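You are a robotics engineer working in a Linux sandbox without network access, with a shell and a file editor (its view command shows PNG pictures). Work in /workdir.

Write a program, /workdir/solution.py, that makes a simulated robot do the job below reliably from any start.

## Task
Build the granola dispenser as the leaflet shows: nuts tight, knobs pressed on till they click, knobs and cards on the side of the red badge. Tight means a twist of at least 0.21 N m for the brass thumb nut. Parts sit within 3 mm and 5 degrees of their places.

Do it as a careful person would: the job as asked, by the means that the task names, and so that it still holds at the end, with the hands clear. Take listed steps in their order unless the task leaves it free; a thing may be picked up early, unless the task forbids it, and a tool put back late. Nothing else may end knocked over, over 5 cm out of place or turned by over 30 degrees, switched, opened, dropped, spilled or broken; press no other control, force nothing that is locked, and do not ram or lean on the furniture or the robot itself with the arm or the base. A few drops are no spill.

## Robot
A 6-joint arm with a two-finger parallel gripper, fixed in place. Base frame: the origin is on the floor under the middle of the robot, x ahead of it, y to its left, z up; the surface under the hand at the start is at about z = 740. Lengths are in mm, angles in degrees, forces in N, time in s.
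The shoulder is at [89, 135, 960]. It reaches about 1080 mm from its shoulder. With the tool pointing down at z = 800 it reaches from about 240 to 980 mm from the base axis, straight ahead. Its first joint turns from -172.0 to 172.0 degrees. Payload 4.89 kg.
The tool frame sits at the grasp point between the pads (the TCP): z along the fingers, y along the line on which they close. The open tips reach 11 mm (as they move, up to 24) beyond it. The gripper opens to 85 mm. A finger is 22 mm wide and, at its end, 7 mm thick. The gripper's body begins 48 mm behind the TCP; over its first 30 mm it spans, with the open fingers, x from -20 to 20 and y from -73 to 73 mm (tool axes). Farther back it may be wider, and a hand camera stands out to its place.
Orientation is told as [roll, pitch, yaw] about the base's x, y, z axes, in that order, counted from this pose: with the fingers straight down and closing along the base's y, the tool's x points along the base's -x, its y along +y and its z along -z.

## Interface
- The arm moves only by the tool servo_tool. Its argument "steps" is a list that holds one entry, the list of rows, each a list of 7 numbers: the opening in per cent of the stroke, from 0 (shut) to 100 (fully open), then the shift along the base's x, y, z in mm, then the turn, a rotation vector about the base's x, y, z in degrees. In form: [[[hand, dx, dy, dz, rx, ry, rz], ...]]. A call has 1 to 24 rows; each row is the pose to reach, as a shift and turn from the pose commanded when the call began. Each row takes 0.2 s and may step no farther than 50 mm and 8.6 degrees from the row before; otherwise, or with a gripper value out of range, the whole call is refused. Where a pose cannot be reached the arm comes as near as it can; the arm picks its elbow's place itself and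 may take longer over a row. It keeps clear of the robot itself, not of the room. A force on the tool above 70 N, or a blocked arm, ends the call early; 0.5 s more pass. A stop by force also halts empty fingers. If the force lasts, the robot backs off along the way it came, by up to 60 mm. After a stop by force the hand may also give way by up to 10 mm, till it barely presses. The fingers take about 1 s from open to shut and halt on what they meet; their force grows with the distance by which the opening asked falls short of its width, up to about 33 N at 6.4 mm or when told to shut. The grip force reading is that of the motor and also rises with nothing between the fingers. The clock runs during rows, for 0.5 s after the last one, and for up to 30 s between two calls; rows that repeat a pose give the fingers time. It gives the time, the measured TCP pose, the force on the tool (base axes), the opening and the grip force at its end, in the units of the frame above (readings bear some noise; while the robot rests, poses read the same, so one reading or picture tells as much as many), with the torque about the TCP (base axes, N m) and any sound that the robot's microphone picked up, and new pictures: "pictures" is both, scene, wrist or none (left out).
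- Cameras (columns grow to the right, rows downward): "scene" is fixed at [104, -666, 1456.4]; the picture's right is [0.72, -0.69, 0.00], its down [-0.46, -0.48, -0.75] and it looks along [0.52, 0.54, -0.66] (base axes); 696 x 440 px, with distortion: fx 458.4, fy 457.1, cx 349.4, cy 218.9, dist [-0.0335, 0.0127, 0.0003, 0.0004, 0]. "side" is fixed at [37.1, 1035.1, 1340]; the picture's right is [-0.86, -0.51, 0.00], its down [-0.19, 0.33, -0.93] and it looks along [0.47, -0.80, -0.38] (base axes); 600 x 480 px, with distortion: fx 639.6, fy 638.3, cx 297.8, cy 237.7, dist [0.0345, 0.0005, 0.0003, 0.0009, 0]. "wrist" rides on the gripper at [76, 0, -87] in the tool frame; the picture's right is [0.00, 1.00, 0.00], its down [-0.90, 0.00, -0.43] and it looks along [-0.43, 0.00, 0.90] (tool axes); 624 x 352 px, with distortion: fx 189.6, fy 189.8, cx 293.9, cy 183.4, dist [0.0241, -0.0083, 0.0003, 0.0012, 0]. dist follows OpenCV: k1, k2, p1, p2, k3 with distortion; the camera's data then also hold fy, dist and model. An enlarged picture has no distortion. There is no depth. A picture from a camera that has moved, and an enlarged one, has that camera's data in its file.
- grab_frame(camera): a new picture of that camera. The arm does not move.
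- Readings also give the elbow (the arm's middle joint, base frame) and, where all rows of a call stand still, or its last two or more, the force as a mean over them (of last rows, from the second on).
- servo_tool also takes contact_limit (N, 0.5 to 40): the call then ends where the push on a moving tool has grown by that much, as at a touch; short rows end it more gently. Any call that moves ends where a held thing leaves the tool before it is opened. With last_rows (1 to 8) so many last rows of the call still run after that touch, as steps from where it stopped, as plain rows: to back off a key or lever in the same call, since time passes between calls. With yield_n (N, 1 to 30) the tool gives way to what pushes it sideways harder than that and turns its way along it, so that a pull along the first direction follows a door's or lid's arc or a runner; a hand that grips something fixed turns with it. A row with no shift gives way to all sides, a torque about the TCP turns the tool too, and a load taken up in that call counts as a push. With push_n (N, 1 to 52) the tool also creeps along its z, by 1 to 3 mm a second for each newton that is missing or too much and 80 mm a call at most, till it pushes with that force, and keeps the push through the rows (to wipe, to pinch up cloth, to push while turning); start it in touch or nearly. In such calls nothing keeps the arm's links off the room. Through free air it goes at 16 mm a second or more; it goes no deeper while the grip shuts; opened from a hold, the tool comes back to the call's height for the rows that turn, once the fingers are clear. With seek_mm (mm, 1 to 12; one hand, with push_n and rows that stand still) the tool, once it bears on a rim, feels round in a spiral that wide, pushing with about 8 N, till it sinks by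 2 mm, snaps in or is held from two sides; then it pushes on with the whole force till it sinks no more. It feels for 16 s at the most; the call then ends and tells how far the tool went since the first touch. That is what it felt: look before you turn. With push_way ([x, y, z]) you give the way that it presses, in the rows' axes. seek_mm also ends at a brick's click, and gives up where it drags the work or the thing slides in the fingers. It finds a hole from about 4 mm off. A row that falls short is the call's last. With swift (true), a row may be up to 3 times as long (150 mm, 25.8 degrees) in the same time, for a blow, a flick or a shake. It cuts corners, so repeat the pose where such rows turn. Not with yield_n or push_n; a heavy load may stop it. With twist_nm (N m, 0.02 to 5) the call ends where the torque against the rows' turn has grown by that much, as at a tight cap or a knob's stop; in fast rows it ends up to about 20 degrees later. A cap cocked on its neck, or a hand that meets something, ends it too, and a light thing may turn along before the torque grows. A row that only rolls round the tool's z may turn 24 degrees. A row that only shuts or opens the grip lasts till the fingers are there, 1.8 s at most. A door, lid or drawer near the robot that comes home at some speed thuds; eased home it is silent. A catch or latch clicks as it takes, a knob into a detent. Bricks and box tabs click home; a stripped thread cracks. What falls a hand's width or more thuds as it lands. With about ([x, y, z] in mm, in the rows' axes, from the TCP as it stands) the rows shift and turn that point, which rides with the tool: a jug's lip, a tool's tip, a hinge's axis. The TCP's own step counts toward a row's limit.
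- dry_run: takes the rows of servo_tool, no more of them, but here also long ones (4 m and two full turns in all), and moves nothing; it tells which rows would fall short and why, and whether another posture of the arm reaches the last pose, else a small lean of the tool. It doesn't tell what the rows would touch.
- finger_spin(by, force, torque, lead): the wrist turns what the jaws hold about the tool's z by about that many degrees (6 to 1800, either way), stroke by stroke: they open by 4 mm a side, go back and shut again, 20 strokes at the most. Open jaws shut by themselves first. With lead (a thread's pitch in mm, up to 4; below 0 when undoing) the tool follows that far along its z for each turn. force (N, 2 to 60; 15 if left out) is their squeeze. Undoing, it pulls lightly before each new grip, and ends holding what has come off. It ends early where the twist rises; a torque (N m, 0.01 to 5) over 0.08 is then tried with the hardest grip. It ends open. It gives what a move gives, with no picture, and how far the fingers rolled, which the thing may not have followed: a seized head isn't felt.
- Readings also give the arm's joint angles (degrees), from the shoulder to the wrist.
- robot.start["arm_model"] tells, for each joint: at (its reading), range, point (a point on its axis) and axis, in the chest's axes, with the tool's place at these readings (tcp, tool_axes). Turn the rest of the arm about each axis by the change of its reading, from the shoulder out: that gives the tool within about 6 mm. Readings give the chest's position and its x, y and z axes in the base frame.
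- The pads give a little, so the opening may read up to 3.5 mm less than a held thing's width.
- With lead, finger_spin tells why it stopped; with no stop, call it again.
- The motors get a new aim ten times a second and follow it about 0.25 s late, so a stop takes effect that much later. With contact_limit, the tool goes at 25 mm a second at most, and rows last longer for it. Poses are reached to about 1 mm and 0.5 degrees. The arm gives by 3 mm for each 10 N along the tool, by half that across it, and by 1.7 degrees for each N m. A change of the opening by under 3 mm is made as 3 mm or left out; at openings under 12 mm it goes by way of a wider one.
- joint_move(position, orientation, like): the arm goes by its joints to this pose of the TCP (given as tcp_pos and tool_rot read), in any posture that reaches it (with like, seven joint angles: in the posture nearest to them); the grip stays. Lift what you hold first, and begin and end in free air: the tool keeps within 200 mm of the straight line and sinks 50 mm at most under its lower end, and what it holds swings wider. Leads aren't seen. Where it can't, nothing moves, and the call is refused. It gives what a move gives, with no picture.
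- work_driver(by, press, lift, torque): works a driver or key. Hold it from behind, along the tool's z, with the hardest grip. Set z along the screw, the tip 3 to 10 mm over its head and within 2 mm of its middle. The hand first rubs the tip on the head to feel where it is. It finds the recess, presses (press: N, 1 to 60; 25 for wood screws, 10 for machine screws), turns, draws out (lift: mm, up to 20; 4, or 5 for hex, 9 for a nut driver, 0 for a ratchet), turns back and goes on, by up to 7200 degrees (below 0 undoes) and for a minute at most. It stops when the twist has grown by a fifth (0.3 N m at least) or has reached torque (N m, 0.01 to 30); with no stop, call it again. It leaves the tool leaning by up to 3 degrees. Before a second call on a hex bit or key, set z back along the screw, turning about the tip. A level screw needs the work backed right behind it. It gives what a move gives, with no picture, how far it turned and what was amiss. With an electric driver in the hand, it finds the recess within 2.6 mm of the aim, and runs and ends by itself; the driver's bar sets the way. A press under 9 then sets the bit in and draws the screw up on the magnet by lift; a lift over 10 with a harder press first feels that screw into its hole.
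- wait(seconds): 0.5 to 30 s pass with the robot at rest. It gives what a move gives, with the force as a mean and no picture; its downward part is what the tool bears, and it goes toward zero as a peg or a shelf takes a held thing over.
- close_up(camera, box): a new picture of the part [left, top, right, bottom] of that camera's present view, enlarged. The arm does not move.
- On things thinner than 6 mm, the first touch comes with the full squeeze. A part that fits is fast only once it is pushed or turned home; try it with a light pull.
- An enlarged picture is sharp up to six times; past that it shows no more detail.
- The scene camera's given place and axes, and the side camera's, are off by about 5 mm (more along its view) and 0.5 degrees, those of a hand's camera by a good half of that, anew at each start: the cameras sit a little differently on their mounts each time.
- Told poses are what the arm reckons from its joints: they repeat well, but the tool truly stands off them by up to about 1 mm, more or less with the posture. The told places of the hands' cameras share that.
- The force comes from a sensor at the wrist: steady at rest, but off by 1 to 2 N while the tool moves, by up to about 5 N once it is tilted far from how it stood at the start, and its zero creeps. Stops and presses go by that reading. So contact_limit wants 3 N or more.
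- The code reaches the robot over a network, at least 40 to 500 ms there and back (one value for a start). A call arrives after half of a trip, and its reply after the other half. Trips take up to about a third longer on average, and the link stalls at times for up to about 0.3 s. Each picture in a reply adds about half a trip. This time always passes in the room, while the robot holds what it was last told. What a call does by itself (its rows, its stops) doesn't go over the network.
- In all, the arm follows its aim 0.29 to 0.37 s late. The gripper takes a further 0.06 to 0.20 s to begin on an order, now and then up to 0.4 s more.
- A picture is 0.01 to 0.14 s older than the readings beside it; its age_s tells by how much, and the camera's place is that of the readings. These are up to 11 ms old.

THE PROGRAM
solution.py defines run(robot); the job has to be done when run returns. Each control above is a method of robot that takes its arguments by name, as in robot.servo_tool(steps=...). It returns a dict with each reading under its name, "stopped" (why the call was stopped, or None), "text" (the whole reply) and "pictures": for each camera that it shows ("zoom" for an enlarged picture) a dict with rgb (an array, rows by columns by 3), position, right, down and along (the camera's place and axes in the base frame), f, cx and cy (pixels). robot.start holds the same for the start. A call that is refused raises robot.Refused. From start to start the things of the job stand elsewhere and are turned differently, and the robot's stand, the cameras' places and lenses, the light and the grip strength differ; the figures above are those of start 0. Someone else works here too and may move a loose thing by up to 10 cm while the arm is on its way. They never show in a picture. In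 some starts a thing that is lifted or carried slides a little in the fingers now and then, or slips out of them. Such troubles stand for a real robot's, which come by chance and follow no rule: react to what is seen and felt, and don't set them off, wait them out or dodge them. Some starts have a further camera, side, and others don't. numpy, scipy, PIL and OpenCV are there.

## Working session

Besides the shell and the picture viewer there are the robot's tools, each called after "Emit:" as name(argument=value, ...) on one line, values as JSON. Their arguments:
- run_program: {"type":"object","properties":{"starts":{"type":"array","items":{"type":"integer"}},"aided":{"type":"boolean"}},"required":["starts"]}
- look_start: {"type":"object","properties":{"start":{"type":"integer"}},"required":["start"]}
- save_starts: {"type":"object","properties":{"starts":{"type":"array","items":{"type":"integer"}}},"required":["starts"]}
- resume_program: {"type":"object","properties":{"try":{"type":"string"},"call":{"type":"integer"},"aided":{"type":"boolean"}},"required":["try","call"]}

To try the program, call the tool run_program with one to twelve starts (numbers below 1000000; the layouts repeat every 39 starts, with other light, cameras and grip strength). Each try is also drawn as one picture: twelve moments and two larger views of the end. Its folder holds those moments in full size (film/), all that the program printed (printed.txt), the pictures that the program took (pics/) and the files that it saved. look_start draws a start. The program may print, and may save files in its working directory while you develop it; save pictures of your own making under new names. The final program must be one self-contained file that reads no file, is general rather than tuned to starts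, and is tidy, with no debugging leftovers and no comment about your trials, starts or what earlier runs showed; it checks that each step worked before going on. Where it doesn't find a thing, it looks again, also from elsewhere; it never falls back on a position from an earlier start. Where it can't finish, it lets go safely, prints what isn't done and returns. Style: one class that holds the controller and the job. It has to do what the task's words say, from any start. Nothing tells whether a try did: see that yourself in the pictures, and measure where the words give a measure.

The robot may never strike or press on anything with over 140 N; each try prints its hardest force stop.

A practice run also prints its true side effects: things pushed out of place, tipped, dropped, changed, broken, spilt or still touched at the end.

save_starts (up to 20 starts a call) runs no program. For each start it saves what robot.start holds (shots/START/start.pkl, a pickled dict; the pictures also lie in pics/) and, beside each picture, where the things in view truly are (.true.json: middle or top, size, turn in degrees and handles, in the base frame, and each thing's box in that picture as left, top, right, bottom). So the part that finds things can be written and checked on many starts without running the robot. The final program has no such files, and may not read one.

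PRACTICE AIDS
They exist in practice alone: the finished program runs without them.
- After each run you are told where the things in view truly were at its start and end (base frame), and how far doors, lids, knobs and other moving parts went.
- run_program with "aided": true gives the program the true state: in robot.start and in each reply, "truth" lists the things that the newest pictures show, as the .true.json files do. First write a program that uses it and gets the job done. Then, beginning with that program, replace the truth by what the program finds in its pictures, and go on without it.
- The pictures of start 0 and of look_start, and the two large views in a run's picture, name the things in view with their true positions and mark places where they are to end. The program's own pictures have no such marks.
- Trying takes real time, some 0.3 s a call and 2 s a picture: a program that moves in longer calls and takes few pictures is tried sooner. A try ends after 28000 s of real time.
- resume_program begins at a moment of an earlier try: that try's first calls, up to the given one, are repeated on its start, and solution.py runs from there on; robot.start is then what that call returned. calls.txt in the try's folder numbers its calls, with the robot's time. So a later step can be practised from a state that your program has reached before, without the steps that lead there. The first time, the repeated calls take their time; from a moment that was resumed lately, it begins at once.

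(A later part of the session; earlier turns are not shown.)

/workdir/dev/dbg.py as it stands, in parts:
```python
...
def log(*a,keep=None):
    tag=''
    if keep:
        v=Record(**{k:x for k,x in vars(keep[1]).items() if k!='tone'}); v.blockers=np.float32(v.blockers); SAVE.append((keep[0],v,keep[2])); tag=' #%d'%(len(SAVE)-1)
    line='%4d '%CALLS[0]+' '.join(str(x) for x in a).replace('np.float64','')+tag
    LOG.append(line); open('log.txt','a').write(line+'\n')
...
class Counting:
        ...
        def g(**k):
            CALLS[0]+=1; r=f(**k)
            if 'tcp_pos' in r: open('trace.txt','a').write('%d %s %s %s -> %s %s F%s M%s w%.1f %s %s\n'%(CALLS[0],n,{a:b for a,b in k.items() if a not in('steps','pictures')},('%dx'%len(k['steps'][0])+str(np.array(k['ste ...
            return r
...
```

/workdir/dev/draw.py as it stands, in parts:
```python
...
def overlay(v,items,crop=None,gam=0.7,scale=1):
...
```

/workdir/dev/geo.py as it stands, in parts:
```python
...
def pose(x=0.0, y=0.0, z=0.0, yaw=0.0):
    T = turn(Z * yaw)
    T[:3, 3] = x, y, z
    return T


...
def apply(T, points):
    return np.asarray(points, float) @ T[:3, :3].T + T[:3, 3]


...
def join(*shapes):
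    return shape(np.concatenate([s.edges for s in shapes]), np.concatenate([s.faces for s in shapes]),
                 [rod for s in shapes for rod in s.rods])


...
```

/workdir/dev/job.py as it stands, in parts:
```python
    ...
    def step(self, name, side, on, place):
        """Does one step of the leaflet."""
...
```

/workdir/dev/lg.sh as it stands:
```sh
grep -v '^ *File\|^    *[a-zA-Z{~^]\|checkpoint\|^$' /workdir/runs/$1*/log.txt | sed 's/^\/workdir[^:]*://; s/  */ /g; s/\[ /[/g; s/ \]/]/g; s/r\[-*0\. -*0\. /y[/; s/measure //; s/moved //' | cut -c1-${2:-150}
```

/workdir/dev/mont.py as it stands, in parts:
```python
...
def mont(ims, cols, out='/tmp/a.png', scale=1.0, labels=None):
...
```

Emit:
run_program(starts=[1,2,5,6,7,8])

```text
start 1: the program ran to its end; ended at 953 s after 353 calls; force stops 0; side effects: gd knob1 is still touched; picture: runs/023_start1/film.png
truly, at the start (base frame, mm): crumb catcher middle [567.0, -67.0, 748.0], turned 91.0 degrees; wooden bridge middle [657.0, -114.0, 745.0], turned -93.0 degrees; dispenser chute middle [711.0, 108.0, 758.0], turned -88.0 degrees; wheel housing middle [742.0, 303.0, 770.0], turned -180.0 degrees; hopper seal middle [632.0, 302.0, 747.0], turned -82.0 degrees; clear hopper middle [826.0, 140.0, 792.0], turned -88.0 degrees; hopper lid middle [856.0, 269.0, 754.0], turned -20.0 degrees; paddle wheel middle [575.0, 89.0, 759.0], turned -89.0 degrees; orange granola card middle [591.0, -481.0, 771.0], turned -89.0 degrees; dispenser chute middle [997.0, -371.0, 758.0], turned 151.0 degrees; wheel housing middle [662.0, -389.0, 770.0], turned -98.0 degrees; hopper seal middle [721.0, -557.0, 747.0], turned -58.0 degrees; clear hopper middle [954.0, -173.0, 792.0],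 turned -159.0 degrees; hopper lid middle [864.0, -565.0, 754.0], turned -20.0 degrees; paddle wheel middle [646.0, -305.0, 759.0], turned -96.0 degrees; teal muesli card middle [635.0, -480.0, 771.0], turned -89.0 degrees
truly, at the end (base frame, mm): crumb catcher middle [794.0, -100.0, 759.0], turned 89.0 degrees; wooden bridge middle [794.0, -100.0, 843.0], turned -90.0 degrees; dispenser chute middle [794.0, -49.0, 844.0], turned -180.0 degrees; wheel housing middle [794.0, -49.0, 885.0], turned 91.0 degrees; hopper seal middle [632.0, 302.0, 747.0], turned -82.0 degrees; clear hopper middle [826.0, 140.0, 792.0], turned -88.0 degrees; hopper lid middle [856.0, 269.0, 754.0], turned -20.0 degrees; paddle wheel middle [782.0, -50.0, 888.0], turned -89.0 degrees; orange granola card middle [591.0, -481.0, 771.0], turned -89.0 degrees; dispenser chute middle [794.0, -152.0, 845.0], turned 90.0 degrees; wheel housing middle [797.0, -152.0, 887.0], turned -91.0 degrees; hopper seal middle [721.0, -557.0, 747.0], turned -58.0 degrees; clear hopper middle [954.0, -173.0, 792.0], turned -159.0 degrees; hopper lid middle [864.0, -565.0, 754.0], turned -20.0 degrees; paddle wheel middle [788.0, -152.0, 889.0], turned -91.0 degrees; teal muesli card middle [635.0, -480.0, 771.0], turned -89.0 degrees
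<run_path>.Trouble: the knob did not click
built 11 of 20

start 2: the program ran to its end; ended at 0 s after 0 calls; force stops 0; side effects: none; picture: runs/023_start2/film.png
truly, at the start (base frame, mm): crumb catcher middle [571.0, -143.0, 748.0], turned 88.0 degrees; wooden bridge middle [663.0, -124.0, 745.0], turned -87.0 degrees; dispenser chute middle [732.0, 137.0, 758.0], turned -109.0 degrees; wheel housing middle [685.0, 231.0, 770.0], turned -71.0 degrees; hopper seal middle [668.0, 322.0, 747.0], turned -153.0 degrees; clear hopper middle [863.0, 159.0, 792.0], turned -18.0 degrees; hopper lid middle [855.0, 315.0, 754.0], turned -42.0 degrees; paddle wheel middle [579.0, 68.0, 759.0], turned -110.0 degrees; orange granola card middle [544.0, -453.0, 771.0], turned -74.0 degrees; dispenser chute middle [959.0, -133.0, 758.0], turned -138.0 degrees; wheel housing middle [697.0, -315.0, 770.0], turned -68.0 degrees; hopper seal middle [709.0, -545.0, 747.0], turned -116.0 degrees; clear hopper middle [822.0, -315.0, 792.0], turned -90.0 degrees; hopper lid middle [1002.0, -398.0, 754.0], turned -1.0 degrees; paddle wheel middle [585.0, -305.0, 759.0], turned -83.0 degrees; teal muesli card middle [586.0, -441.0, 771.0], turned -74.0 degrees
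truly, at the end (base frame, mm): crumb catcher middle [571.0, -143.0, 748.0], turned 88.0 degrees; wooden bridge middle [663.0, -124.0, 745.0], turned -87.0 degrees; dispenser chute middle [732.0, 137.0, 758.0], turned -109.0 degrees; wheel housing middle [685.0, 231.0, 770.0], turned -71.0 degrees; hopper seal middle [668.0, 322.0, 747.0], turned -153.0 degrees; clear hopper middle [863.0, 159.0, 792.0], turned -18.0 degrees; hopper lid middle [855.0, 315.0, 754.0], turned -42.0 degrees; paddle wheel middle [579.0, 68.0, 759.0], turned -110.0 degrees; orange granola card middle [544.0, -453.0, 771.0], turned -74.0 degrees; dispenser chute middle [959.0, -133.0, 758.0], turned -138.0 degrees; wheel housing middle [697.0, -315.0, 770.0], turned -68.0 degrees; hopper seal middle [709.0, -545.0, 747.0], turned -116.0 degrees; clear hopper middle [822.0, -315.0, 792.0], turned -90.0 degrees; hopper lid middle [1002.0, -398.0, 754.0], turned -1.0 degrees; paddle wheel middle [585.0, -305.0, 759.0], turned -83.0 degrees; teal muesli card middle [586.0, -441.0, 771.0], turned -74.0 degrees
ValueError: need at least one array to concatenate
built 0 of 20

start 5: the program ran to its end; ended at 1410 s after 544 calls; force stops 0; side effects: gd card0 is still touched; picture: runs/023_start5/film.png
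truly, at the start (base frame, mm): crumb catcher middle [561.0, 45.0, 748.0], turned -79.0 degrees; wooden bridge middle [668.0, -17.0, 745.0], turned -92.0 degrees; dispenser chute middle [655.0, 271.0, 758.0], turned -172.0 degrees; wheel housing middle [747.0, 255.0, 770.0], turned 19.0 degrees; hopper seal middle [547.0, 286.0, 747.0], turned -87.0 degrees; clear hopper middle [861.0, 243.0, 792.0], turned 83.0 degrees; hopper lid middle [846.0, 369.0, 754.0], turned 80.0 degrees; paddle wheel middle [599.0, 190.0, 759.0], turned -90.0 degrees; orange granola card middle [582.0, -332.0, 771.0], turned -57.0 degrees; dispenser chute middle [798.0, -300.0, 758.0], turned -27.0 degrees; wheel housing middle [955.0, -43.0, 770.0], turned 39.0 degrees; hopper seal middle [713.0, -195.0, 747.0], turned 83.0 degrees; clear hopper middle [964.0, -230.0, 792.0], turned 161.0 degrees; hopper lid middle [906.0, -383.0, 754.0], turned -174.0 degrees; paddle wheel middle [567.0, -178.0, 759.0], turned -90.0 degrees; teal muesli card middle [619.0, -308.0, 771.0], turned -57.0 degrees
truly, at the end (base frame, mm): crumb catcher middle [796.0, 0.0, 759.0], turned -90.0 degrees; wooden bridge middle [796.0, 1.0, 843.0], turned -90.0 degrees; dispenser chute middle [797.0, 53.0, 844.0], turned 90.0 degrees; wheel housing middle [797.0, 52.0, 885.0], turned -90.0 degrees; hopper seal middle [797.0, 53.0, 917.0], turned -90.0 degrees; clear hopper middle [793.0, 53.0, 964.0], turned -91.0 degrees; hopper lid middle [846.0, 369.0, 754.0], turned 80.0 degrees; paddle wheel middle [787.0, 52.0, 888.0], turned -90.0 degrees; orange granola card middle [751.0, 54.0, 1052.0], turned -90.0 degrees; dispenser chute middle [796.0, -51.0, 844.0], turned -90.0 degrees; wheel housing middle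 [797.0, -50.0, 885.0], turned 90.0 degrees; hopper seal middle [797.0, -51.0, 917.0], turned 90.0 degrees; clear hopper middle [793.0, -51.0, 964.0], turned -91.0 degrees; hopper lid middle [906.0, -383.0, 754.0], turned -174.0 degrees; paddle wheel middle [787.0, -51.0, 888.0], turned -89.0 degrees; teal muesli card middle [619.0, -308.0, 771.0], turned -57.0 degrees
<run_path>.Trouble: the card does not go in
built 16 of 20

start 6: the program ran to its end; ended at 481 s after 151 calls; force stops 0; side effects: none; picture: runs/023_start6/film.png
truly, at the start (base frame, mm): crumb catcher middle [562.0, -71.0, 748.0], turned -91.0 degrees; wooden bridge middle [658.0, -29.0, 745.0], turned -94.0 degrees; dispenser chute middle [916.0, -121.0, 758.0], turned -109.0 degrees; wheel housing middle [704.0, 169.0, 770.0], turned -69.0 degrees; hopper seal middle [587.0, 302.0, 747.0], turned -173.0 degrees; clear hopper middle [812.0, 188.0, 792.0], turned 86.0 degrees; hopper lid middle [836.0, 358.0, 754.0], turned 21.0 degrees; paddle wheel middle [597.0, 145.0, 759.0], turned -98.0 degrees; orange granola card middle [592.0, -426.0, 771.0], turned -54.0 degrees; dispenser chute middle [764.0, -254.0, 758.0], turned 13.0 degrees; wheel housing middle [588.0, -542.0, 770.0], turned 63.0 degrees; hopper seal middle [717.0, -514.0, 747.0], turned 69.0 degrees; clear hopper middle [885.0, -276.0, 792.0], turned -95.0 degrees; hopper lid middle [902.0, -481.0, 754.0], turned -56.0 degrees; paddle wheel middle [610.0, -232.0, 759.0], turned -102.0 degrees; teal muesli card middle [628.0, -400.0, 771.0], turned -54.0 degrees
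truly, at the end (base frame, mm): crumb catcher middle [796.0, -51.0, 759.0], turned -90.0 degrees; wooden bridge middle [796.0, -50.0, 843.0], turned -90.0 degrees; dispenser chute middle [916.0, -121.0, 758.0], turned -109.0 degrees; wheel housing middle [704.0, 169.0, 770.0], turned -69.0 degrees; hopper seal middle [587.0, 302.0, 747.0], turned -173.0 degrees; clear hopper middle [858.0, 142.0, 792.0], turned 86.0 degrees; hopper lid middle [836.0, 358.0, 754.0], turned 21.0 degrees; paddle wheel middle [597.0, 145.0, 759.0], turned -98.0 degrees; orange granola card middle [592.0, -426.0, 771.0], turned -54.0 degrees; dispenser chute middle [764.0, -254.0, 758.0], turned 13.0 degrees; wheel housing middle [588.0, -542.0, 770.0], turned 63.0 degrees; hopper seal middle [717.0, -514.0, 747.0], turned 69.0 degrees; clear hopper middle [885.0, -276.0, 792.0], turned -95.0 degrees; hopper lid middle [902.0, -481.0, 754.0], turned -56.0 degrees; paddle wheel middle [610.0, -232.0, 759.0], turned -102.0 degrees; teal muesli card middle [628.0, -400.0, 771.0], turned -54.0 degrees
<run_path>.Trouble: the nut did not come tight
built 3 of 20

start 7: the program ran to its end; ended at 1072 s after 336 calls; force stops 0; side effects: gd knob0 is still touched; picture: runs/023_start7/film.png
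truly, at the start (base frame, mm): crumb catcher middle [567.0, -22.0, 748.0], turned -88.0 degrees; wooden bridge middle [665.0, -51.0, 745.0], turned -90.0 degrees; dispenser chute middle [732.0, 137.0, 758.0], turned -86.0 degrees; wheel housing middle [670.0, 253.0, 770.0], turned 92.0 degrees; hopper seal middle [644.0, 361.0, 747.0], turned -77.0 degrees; clear hopper middle [844.0, 174.0, 792.0], turned 19.0 degrees; hopper lid middle [824.0, 347.0, 754.0], turned -164.0 degrees; paddle wheel middle [568.0, 142.0, 759.0], turned -69.0 degrees; orange granola card middle [546.0, -405.0, 771.0], turned -109.0 degrees; dispenser chute middle [708.0, -237.0, 758.0], turned -105.0 degrees; wheel housing middle [1034.0, -311.0, 770.0], turned 174.0 degrees; hopper seal middle [571.0, -533.0, 747.0], turned 6.0 degrees; clear hopper middle [824.0, -279.0, 792.0], turned -91.0 degrees; hopper lid middle [770.0, -426.0, 754.0], turned -46.0 degrees; paddle wheel middle [602.0, -232.0, 759.0], turned -97.0 degrees; teal muesli card middle [588.0, -419.0, 771.0], turned -109.0 degrees
truly, at the end (base frame, mm): crumb catcher middle [796.0, -49.0, 759.0], turned -90.0 degrees; wooden bridge middle [795.0, -49.0, 843.0], turned -90.0 degrees; dispenser chute middle [796.0, 3.0, 844.0], turned -180.0 degrees; wheel housing middle [796.0, 3.0, 885.0], turned 90.0 degrees; hopper seal middle [644.0, 361.0, 747.0], turned -77.0 degrees; clear hopper middle [844.0, 174.0, 792.0], turned 19.0 degrees; hopper lid middle [824.0, 347.0, 754.0], turned -164.0 degrees; paddle wheel middle [787.0, 3.0, 888.0], turned -90.0 degrees; orange granola card middle [546.0, -405.0, 771.0], turned -109.0 degrees; dispenser chute middle [796.0, -101.0, 844.0], turned -180.0 degrees; wheel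 housing middle [797.0, -100.0, 885.0], turned -90.0 degrees; hopper seal middle [571.0, -533.0, 747.0], turned 6.0 degrees; clear hopper middle [824.0, -279.0, 792.0], turned -91.0 degrees; hopper lid middle [770.0, -426.0, 754.0], turned -46.0 degrees; paddle wheel middle [787.0, -100.0, 888.0], turned -90.0 degrees; teal muesli card middle [588.0, -419.0, 771.0], turned -109.0 degrees
<run_path>.Trouble: the knob did not click
built 10 of 20

start 8: the program ran to its end; ended at 1231 s after 337 calls; force stops 0; side effects: gd knob0 is still touched; picture: runs/023_start8/film.png
truly, at the start (base frame, mm): crumb catcher middle [556.0, -145.0, 748.0], turned -87.0 degrees; wooden bridge middle [668.0, -102.0, 745.0], turned -83.0 degrees; dispenser chute middle [729.0, 84.0, 758.0], turned -98.0 degrees; wheel housing middle [672.0, 198.0, 770.0], turned 2.0 degrees; hopper seal middle [689.0, 306.0, 747.0], turned 83.0 degrees; clear hopper middle [840.0, 147.0, 792.0], turned -71.0 degrees; hopper lid middle [812.0, 276.0, 754.0], turned -98.0 degrees; paddle wheel middle [607.0, 119.0, 759.0], turned -82.0 degrees; orange granola card middle [633.0, -502.0, 771.0], turned -52.0 degrees; dispenser chute middle [942.0, -164.0, 758.0], turned 91.0 degrees; wheel housing middle [753.0, -354.0, 770.0], turned -90.0 degrees; hopper seal middle [613.0, -609.0, 747.0], turned -103.0 degrees; clear hopper middle [902.0, -341.0, 792.0], turned -28.0 degrees; hopper lid middle [913.0, -510.0, 754.0], turned -53.0 degrees; paddle wheel middle [625.0, -310.0, 759.0], turned -94.0 degrees; teal muesli card middle [668.0, -475.0, 771.0], turned -52.0 degrees
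truly, at the end (base frame, mm): crumb catcher middle [795.0, -99.0, 759.0], turned -90.0 degrees; wooden bridge middle [794.0, -99.0, 843.0], turned -90.0 degrees; dispenser chute middle [795.0, -46.0, 844.0], turned -180.0 degrees; wheel housing middle [796.0, -46.0, 885.0], turned -90.0 degrees; hopper seal middle [689.0, 306.0, 747.0], turned 83.0 degrees; clear hopper middle [840.0, 147.0, 792.0], turned -71.0 degrees; hopper lid middle [812.0, 276.0, 754.0], turned -98.0 degrees; paddle wheel middle [787.0, -47.0, 888.0], turned -90.0 degrees; orange granola card middle [633.0, -502.0, 771.0], turned -52.0 degrees; dispenser chute middle [794.0, -150.0, 844.0], turned 0.0 degrees; wheel housing middle [794.0, -150.0, 885.0], turned -90.0 degrees; hopper seal middle [613.0, -609.0, 747.0], turned -103.0 degrees; clear hopper middle [902.0, -341.0, 792.0], turned -28.0 degrees; hopper lid middle [913.0, -510.0, 754.0], turned -53.0 degrees; paddle wheel middle [784.0, -150.0, 888.0], turned -90.0 degrees; teal muesli card middle [668.0, -475.0, 771.0], turned -52.0 degrees
<run_path>.Trouble: the knob did not click
built 10 of 20
```

```bash
cd /workdir/dev; python3 an.py 023
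```

```text
023_start1 last knob1 | catcher0 probes3; bridge0 probes4; chute-1 probes2; chute1 probes3; wheel-1@276 hand(0.4,-0.0,-0.3,3.6°)0.59#73; knob-1@320 wheel(0.6,0.0)0.52#91; knob-1 -5.9; knob1@345 wheel(-2.5,-0.0)0.63#99; !! <run_path>.Trouble: the knob did not click; knob1 8.6/8.3/7.8/4.8
023_start2 last  | !! ValueError: need at least one array to concatenate
023_start5 last card-1 | bridge0 probes5; chute-1 probes5; wheel1@297 hand(-1.4,-0.1,1.6,-1.7°)0.69#77; knob-1@323 wheel(0.6,-0.0)0.75#87; knob-1 -1.0; knob1@351 hand(-4.3,0.0,3.7,6.0°)0.48#97; knob1@351 hand(0.6,-0.3,0.5,-5.0°)0.52#98; knob1 -1.9; seal-1@371 housing(0.1,0.1)0.51#105; seal1@393 housing(-0.2,0.6)0.52#113; seal1 probes2; !! <run_path>.Trouble: the card does not go in; card-1 probes21
023_start6 last nut1 | nut1@144 hand(0.4,0.5,3.5,-4.0°)0.35#30; nut1@144 hand(0.2,-0.0,-7.7,0.1°)0.83#31; !! <run_path>.Trouble: the nut did not come tight
023_start7 last knob-1 | catcher0@71 hand(-0.0,-1.1,0.7,-3.4°)0.64#6; catcher0@74 hand(0.6,1.3,-5.1,-0.7°)0.82#7; chute-1 probes2; chute1 probes9; housing1@260 hand(1.4,-0.0,-2.4,3.3°)0.78#62; wheel1@300 wheel(-1.5,-0.1)0.53#76; wheel1@300 hand(-1.1,0.1,1.3,-3.7°)0.69#77; knob-1@328 wheel(1.3,0.0)0.00#87; !! <run_path>.Trouble: the knob did not click; knob-1 10.3/9.6/9.4/8.0
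023_start8 last knob-1 | bridge0@91 bridge(-2.9,2.8)0.24#12; bridge0@93 find again bridge [ 668.76 -101.22 740.14]; bridge0@101 found at [595.57 -48.57 740.14] r[ 0. 0. 100.27] 1.73; bridge0 probes2; chute-1 probes3; wheel1@303 hand(-1.4,-0.0,1.3,-3.2°)0.70#81; knob-1@329 wheel(1.7,-0.0)0.51#91; !! <run_path>.Trouble: the knob did not click; knob-1 8.8/8.3/8.3/7.7
```

```bash
cd /workdir/dev; for s in 1 7 8; do echo "== $s"; sh lg.sh 023_start$s | awk '/STEP knob/{p=1} p' | grep -v "^ *[0-9]* knob\|stop touch [^h]*$\|Traceback\|Trouble\|grip" | cut -c1-100; done; echo; sh lg.sh 023_start1 | grep "short\|STEP" | head -22 | cut -c1-70;  sh lg.sh 023_start1 | grep "calib\|views\|stud"|cut -c1-150
```

```text
== 1
 307 STEP knob -1 lean 45 cost 5.3 at [649.25 214.07 739.86] y[0.] t 866.1
 316 grasp off plan [-0.02 -1.4 -0.61] r[0.19 0.14 -0.2]
 316 in hand [-0.2 0.01 0.22] r[0. -0.32 0.] 0.89 #89
 320 in hand [-0.05 0.08 0.17] r[-0. -1.2 -0.] 0.71 #90
 320 wheel [0.61 0. 3.42] y[0.] 0.52 #91
 323 in hand [0.14 -0.04 -0.25] r[0. 0.72 0.] 0.74 #92
 325 stop touch [0.9 2.1 -1.2] heard: snap
 325 short -5.922859250031344 [0.9 2.1 -1.2]
 326 back [0.12 0.01 -0.12] [2.4 1.3 -0.3]
 330 STEP knob 1 lean 45 cost 6.1 at [762.41 -302.34 739.86] y[0.] t 909.2
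 340 grasp off plan [0.15 -1.36 -0.92] r[0.17 -0.2 -0.22]
 340 in hand [-0.19 0.02 0.27] r[-0. -0.97 -0.] 0.81 #97
 345 in hand [0.1 0.02 -0.15] r[-0. -0.15 -0.] 0.79 #98
 345 wheel [-2.53 -0. 3.64] y[0.] 0.63 #99
 348 in hand [-0.03 0.03 0.05] r[-0. -0.35 -0.] 0.69 #100
 350 short 8.596047018718771 [-0.3 1.3 -0.6]
 351 short 8.305119997552609 [-1. 2.3 -0.7]
 352 short 7.805201438820097 [-0.4 1.5 -0.4]
 353 short 4.800275617981043 [-0.5 0.8 -0.6]
== 7
 313 STEP knob -1 lean 45 cost 6.0 at [723.43 374.02 739.76] y[0.] t 1020.6
 323 grasp off plan [-0.27 -0.8 0.68] r[0.12 0.09 -0.04]
 323 in hand [-0.06 -0.01 0.11] r[-0. 0.15 -0.] 0.91 #85
 328 in hand [0.1 0.02 -0.19] r[-0. -0.07 -0.] 0.76 #86
 328 wheel [1.28 0. 2.94] y[0.] 0.0 #87
 331 in hand [0.06 -0. -0.13] r[-0. 0.76 -0.] 0.74 #88
 333 short 10.321741870942791 [0. 1.6 -0.2]
 334 short 9.621742151578054 [-0.7 1.1 0.9]
 335 short 9.421921320006899 [-2.3 1.2 0.6]
 336 short 8.021832337153796 [-0.6 0.5 -1.]
== 8
 316 STEP knob -1 lean 45 cost 5.2 at [539.86 287.36 740.14] y[0.] t 1180.6
 325 grasp off plan [-0.33 -0.7 0.3] r[-0.23 -0.02 0.2]
 325 in hand [0.22 -0.02 -0.27] r[-0. -1.02 -0.] 0.91 #89
 329 in hand [0.18 0.01 0.2] r[0. -0.6 -0.] 0.71 #90
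 329 wheel [1.7 -0. 3.09] y[0.] 0.51 #91
 332 in hand [-0.05 0. 0.06] r[-0. 0.23 -0.] 0.78 #92
 334 short 8.777267198735686 [-2.5 0.7 1.]
 335 short 8.276862874775544 [-2.5 0. 1.1]
 336 short 8.276862874775544 [-2.8 0.4 2.1]
 337 short 7.67672849456666 [-3.2 0.6 1.]

 58 STEP catcher 0 lean 0 cost 5.7 at [564.09 -66.5 739.86] y[91.24] t
 76 short [-0.04 -0.18 4.67] [-1.4 0. -0.7]
 78 short [-0.54 0.42 5.17] [-1.1 -0.2 1.1]
 81 short [1.56 0.22 0.77] [0.3 -0.9 0.3]
 90 STEP bridge 0 lean 0 cost 2.8 at [656.53 -113.56 739.86] y[87.57] 
 108 short [0.25 -0.15 14.01] [0.5 -0.2 0.8]
 111 short [1.85 -0.05 5.51] [0.3 -0.3 -0.5]
 114 short [1.65 1.15 4.61] [-0.3 1.3 0.1]
 116 short [1.45 1.05 3.41] [-0.7 0.6 -0.2]
 120 STEP nut -1 lean 0 cost 0.9 at [550.03 203.4 739.86] y[0.] t 199.
 138 short [-0.01 0.63 0.44] [-1.3 0.6 1.3]
 143 STEP nut 1 lean 0 cost 1.2 at [562.27 150.6 739.86] y[0.] t 397.1
 161 short [-0.08 0.26 0.15] [0. -1.2 -2.]
 166 STEP chute -1 lean 0 cost 1.6 at [710.55 107.39 739.86] y[1.92] t
 185 short [0.87 0.18 10.68] [0.5 0.1 1.3]
 188 short [1.17 0.28 0.28] [-0.3 -1. -0.1]
 192 STEP chute 1 lean -35 cost 22.7 at [998.56 -369.69 739.86] y[61.0
 211 short [1. -0.34 10.84] [1.7 -0.2 -1.2]
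 213 short [1.4 0.16 6.14] [1.6 -0.8 -1.]
 215 short [1.3 -0.64 0.04] [1.6 -0.6 -0.3]
 219 STEP housing -1 lean 0 cost 1.8 at [739.37 302.12 739.86] y[1.19]
 237 short [0.83 -0.5 1.06] [1. 0.6 0.5]
 54 calibration [656.53 -113.56 739.86] r[-0.1 -0.07 87.57] [-1.54 2.16 3.4] r[-0.3 0.46 -0.34] 0.8 7
 54 views [0.89 0.87 0.86 0.85 0.87 0.91 0.87]
 56 stud [0.38 0.37 0.] y[0.] 0.71 #0
 58 stud [0.59 -2.59 0.] y[0.] 0.73 #1
 58 studs apart 230.22188853228025
 88 stud [0.24 1.07 0.] y[0.] 0.69 #9
 90 stud [-0.07 0.18 0.] y[0.] 0.72 #10
 90 studs apart 229.69092392029827
 133 stud [-0.12 -0.46 0.] y[0.] 0.61 #23
 156 stud [0.36 0.72 0.] y[0.] 0.67 #31
```

```bash
cd /workdir/dev; cat > sh2.py <<'E'
import sys,pickle,glob
from body import *; from draw import *; from mont import mont
ims=[];lab=[]
for a in sys.argv[3:]:
    d,idx=a.split(':'); S=pickle.load(open(glob.glob('/workdir/runs/%s/save.pkl'%d.replace('s','_start'))[0],'rb'))
    for i in eval('['+idx+']'): ims.append(overlay(S[i][1],[(S[i][0],S[i][2])])); lab.append('%s #%d'%(d,i))
mont(ims,int(sys.argv[1]),labels=lab,scale=float(sys.argv[2]))
E
python3 sh2.py 3 0.62 023s1:91,99,100 023s7:87,88 023s8:91
```

```text
(no output)
```

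View /tmp/a.png

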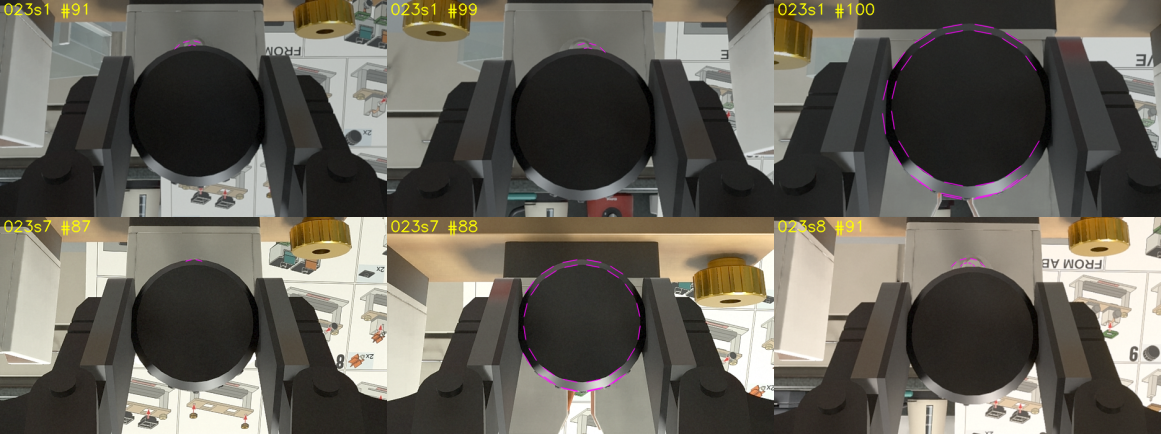

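```bash
cd /workdir/dev; cat > t5.py <<'E'
import re,sys,glob,numpy as np
from geo import *
np.set_printoptions(precision=1,suppress=True)
nums=lambda s:[float(x) for x in re.findall(r'-?\d+\.\d*(?:e-?\d+)?',s)]
for d in sorted(glob.glob('/workdir/runs/%s*'%sys.argv[1])):
    try: tr={int(l.split()[0]):nums(l.split('->')[1])[:6] for l in open(d+'/trace.txt')}
    except: continue
    out={}; 
    for l in open(d+'/log.txt'):
        m=re.match(r' *(\d+) +(.*)',l)
        if not m: continue
        c,t=int(m[1]),m[2]
        if t.startswith('STEP'): step=''.join(t.split()[1:3]); n=0
        if t.startswith('grasp off'): g=nums(t)
        if t.startswith('short') and 'knob' not in step:
            n+=1; v=np.array(nums(t)[:3]); yaw=tr[c][5]; h=apply(pose(yaw=-yaw),v); out[step]='%s%s y%d h(%.1f,%.1f) z%.1f gy%.1f'%(step[:4],'*%d'%n if n>1 else '',yaw,h[0],h[1],h[2],g[1])
    print(d[-8:],' | '.join(out.values()))
E
python3 t5.py 023; python3 sh2.py 3 0.62 023s1:9,10,14,37,38,39
```

```text
3_start1 catc*3 y-90 h(-0.2,1.6) z0.8 gy-1.1 | brid*4 y-89 h(-1.0,1.5) z3.4 gy-1.1 | nut- y-15 h(-0.2,0.6) z0.4 gy-1.4 | nut1 y-14 h(-0.1,0.2) z0.1 gy-1.4 | chut*2 y-90 h(-0.3,1.2) z0.3 gy-1.3 | chut*3 y-90 h(0.6,1.3) z0.0 gy-1.0 | hous y-89 h(0.5,0.8) z1.1 gy-1.2 | hous y0 h(0.1,0.2) z0.8 gy-1.3 | whee y0 h(0.1,0.1) z0.8 gy-1.5 | whee y1 h(0.4,0.4) z1.9 gy-1.7
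3_start5 catc y-89 h(-0.3,0.2) z0.2 gy0.6 | brid*5 y-90 h(-0.2,-1.2) z0.1 gy0.8 | nut- y-15 h(-0.2,0.1) z-0.1 gy0.6 | nut1 y-14 h(0.2,-0.0) z0.1 gy0.5 | chut*5 y-90 h(0.7,-0.5) z0.4 gy0.5 | chut y-89 h(0.5,-0.7) z0.4 gy0.5 | hous y-90 h(0.3,-0.7) z0.3 gy0.5 | hous y0 h(0.1,0.2) z0.8 gy0.5 | whee y0 h(-0.0,0.3) z1.5 gy0.5 | whee y0 h(0.2,-0.4) z1.2 gy0.6 | seal y0 h(-0.1,0.3) z-0.1 gy0.5 | seal*2 y0 h(0.6,0.2) z-0.3 gy0.6 | hopp y-90 h(0.4,-0.5) z0.9 gy0.7 | hopp y-1 h(-0.1,-0.4) z0.8 gy0.2 | card*21 y-90 h(1.5,0.7) z28.8 gy0.8
3_start6 catc y-89 h(-0.1,0.1) z-0.0 gy0.9 | brid y-90 h(-0.5,-0.4) z-0.0 gy0.9 | nut- y-14 h(-0.3,0.2) z0.2 gy0.5 | nut1 y-14 h(-0.1,0.3) z0.2 gy0.6
3_start7 catc y-90 h(0.1,-0.2) z1.6 gy-0.6 | brid y-90 h(0.1,-0.3) z0.1 gy-0.6 | nut- y0 h(-0.3,-0.1) z-0.6 gy-0.8 | nut1 y-15 h(0.1,-0.0) z-0.7 gy-0.9 | chut*2 y-89 h(1.0,0.1) z2.0 gy-0.8 | chut*9 y-90 h(0.5,-1.7) z1.5 gy-0.7 | hous y0 h(0.5,0.0) z0.1 gy-0.8 | hous y-90 h(0.9,-0.0) z0.4 gy-0.5 | whee y-1 h(-0.1,0.3) z1.2 gy-0.8 | whee y0 h(0.5,0.2) z1.2 gy-0.9
3_start8 catc y-89 h(-0.0,0.4) z0.0 gy-0.5 | brid*2 y-90 h(0.6,0.7) z-0.2 gy-0.5 | nut- y-14 h(0.0,0.0) z-0.2 gy-0.8 | nut1 y-29 h(0.2,-0.0) z-0.1 gy-0.7 | chut*3 y-90 h(0.7,1.6) z1.8 gy-0.7 | chut y-89 h(0.6,0.2) z0.4 gy-0.7 | hous y-90 h(0.3,-0.1) z0.7 gy-0.7 | hous y0 h(0.4,0.2) z0.6 gy-0.6 | whee y0 h(0.3,-0.1) z1.5 gy-0.6 | whee y1 h(0.3,0.1) z1.5 gy-0.9
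```

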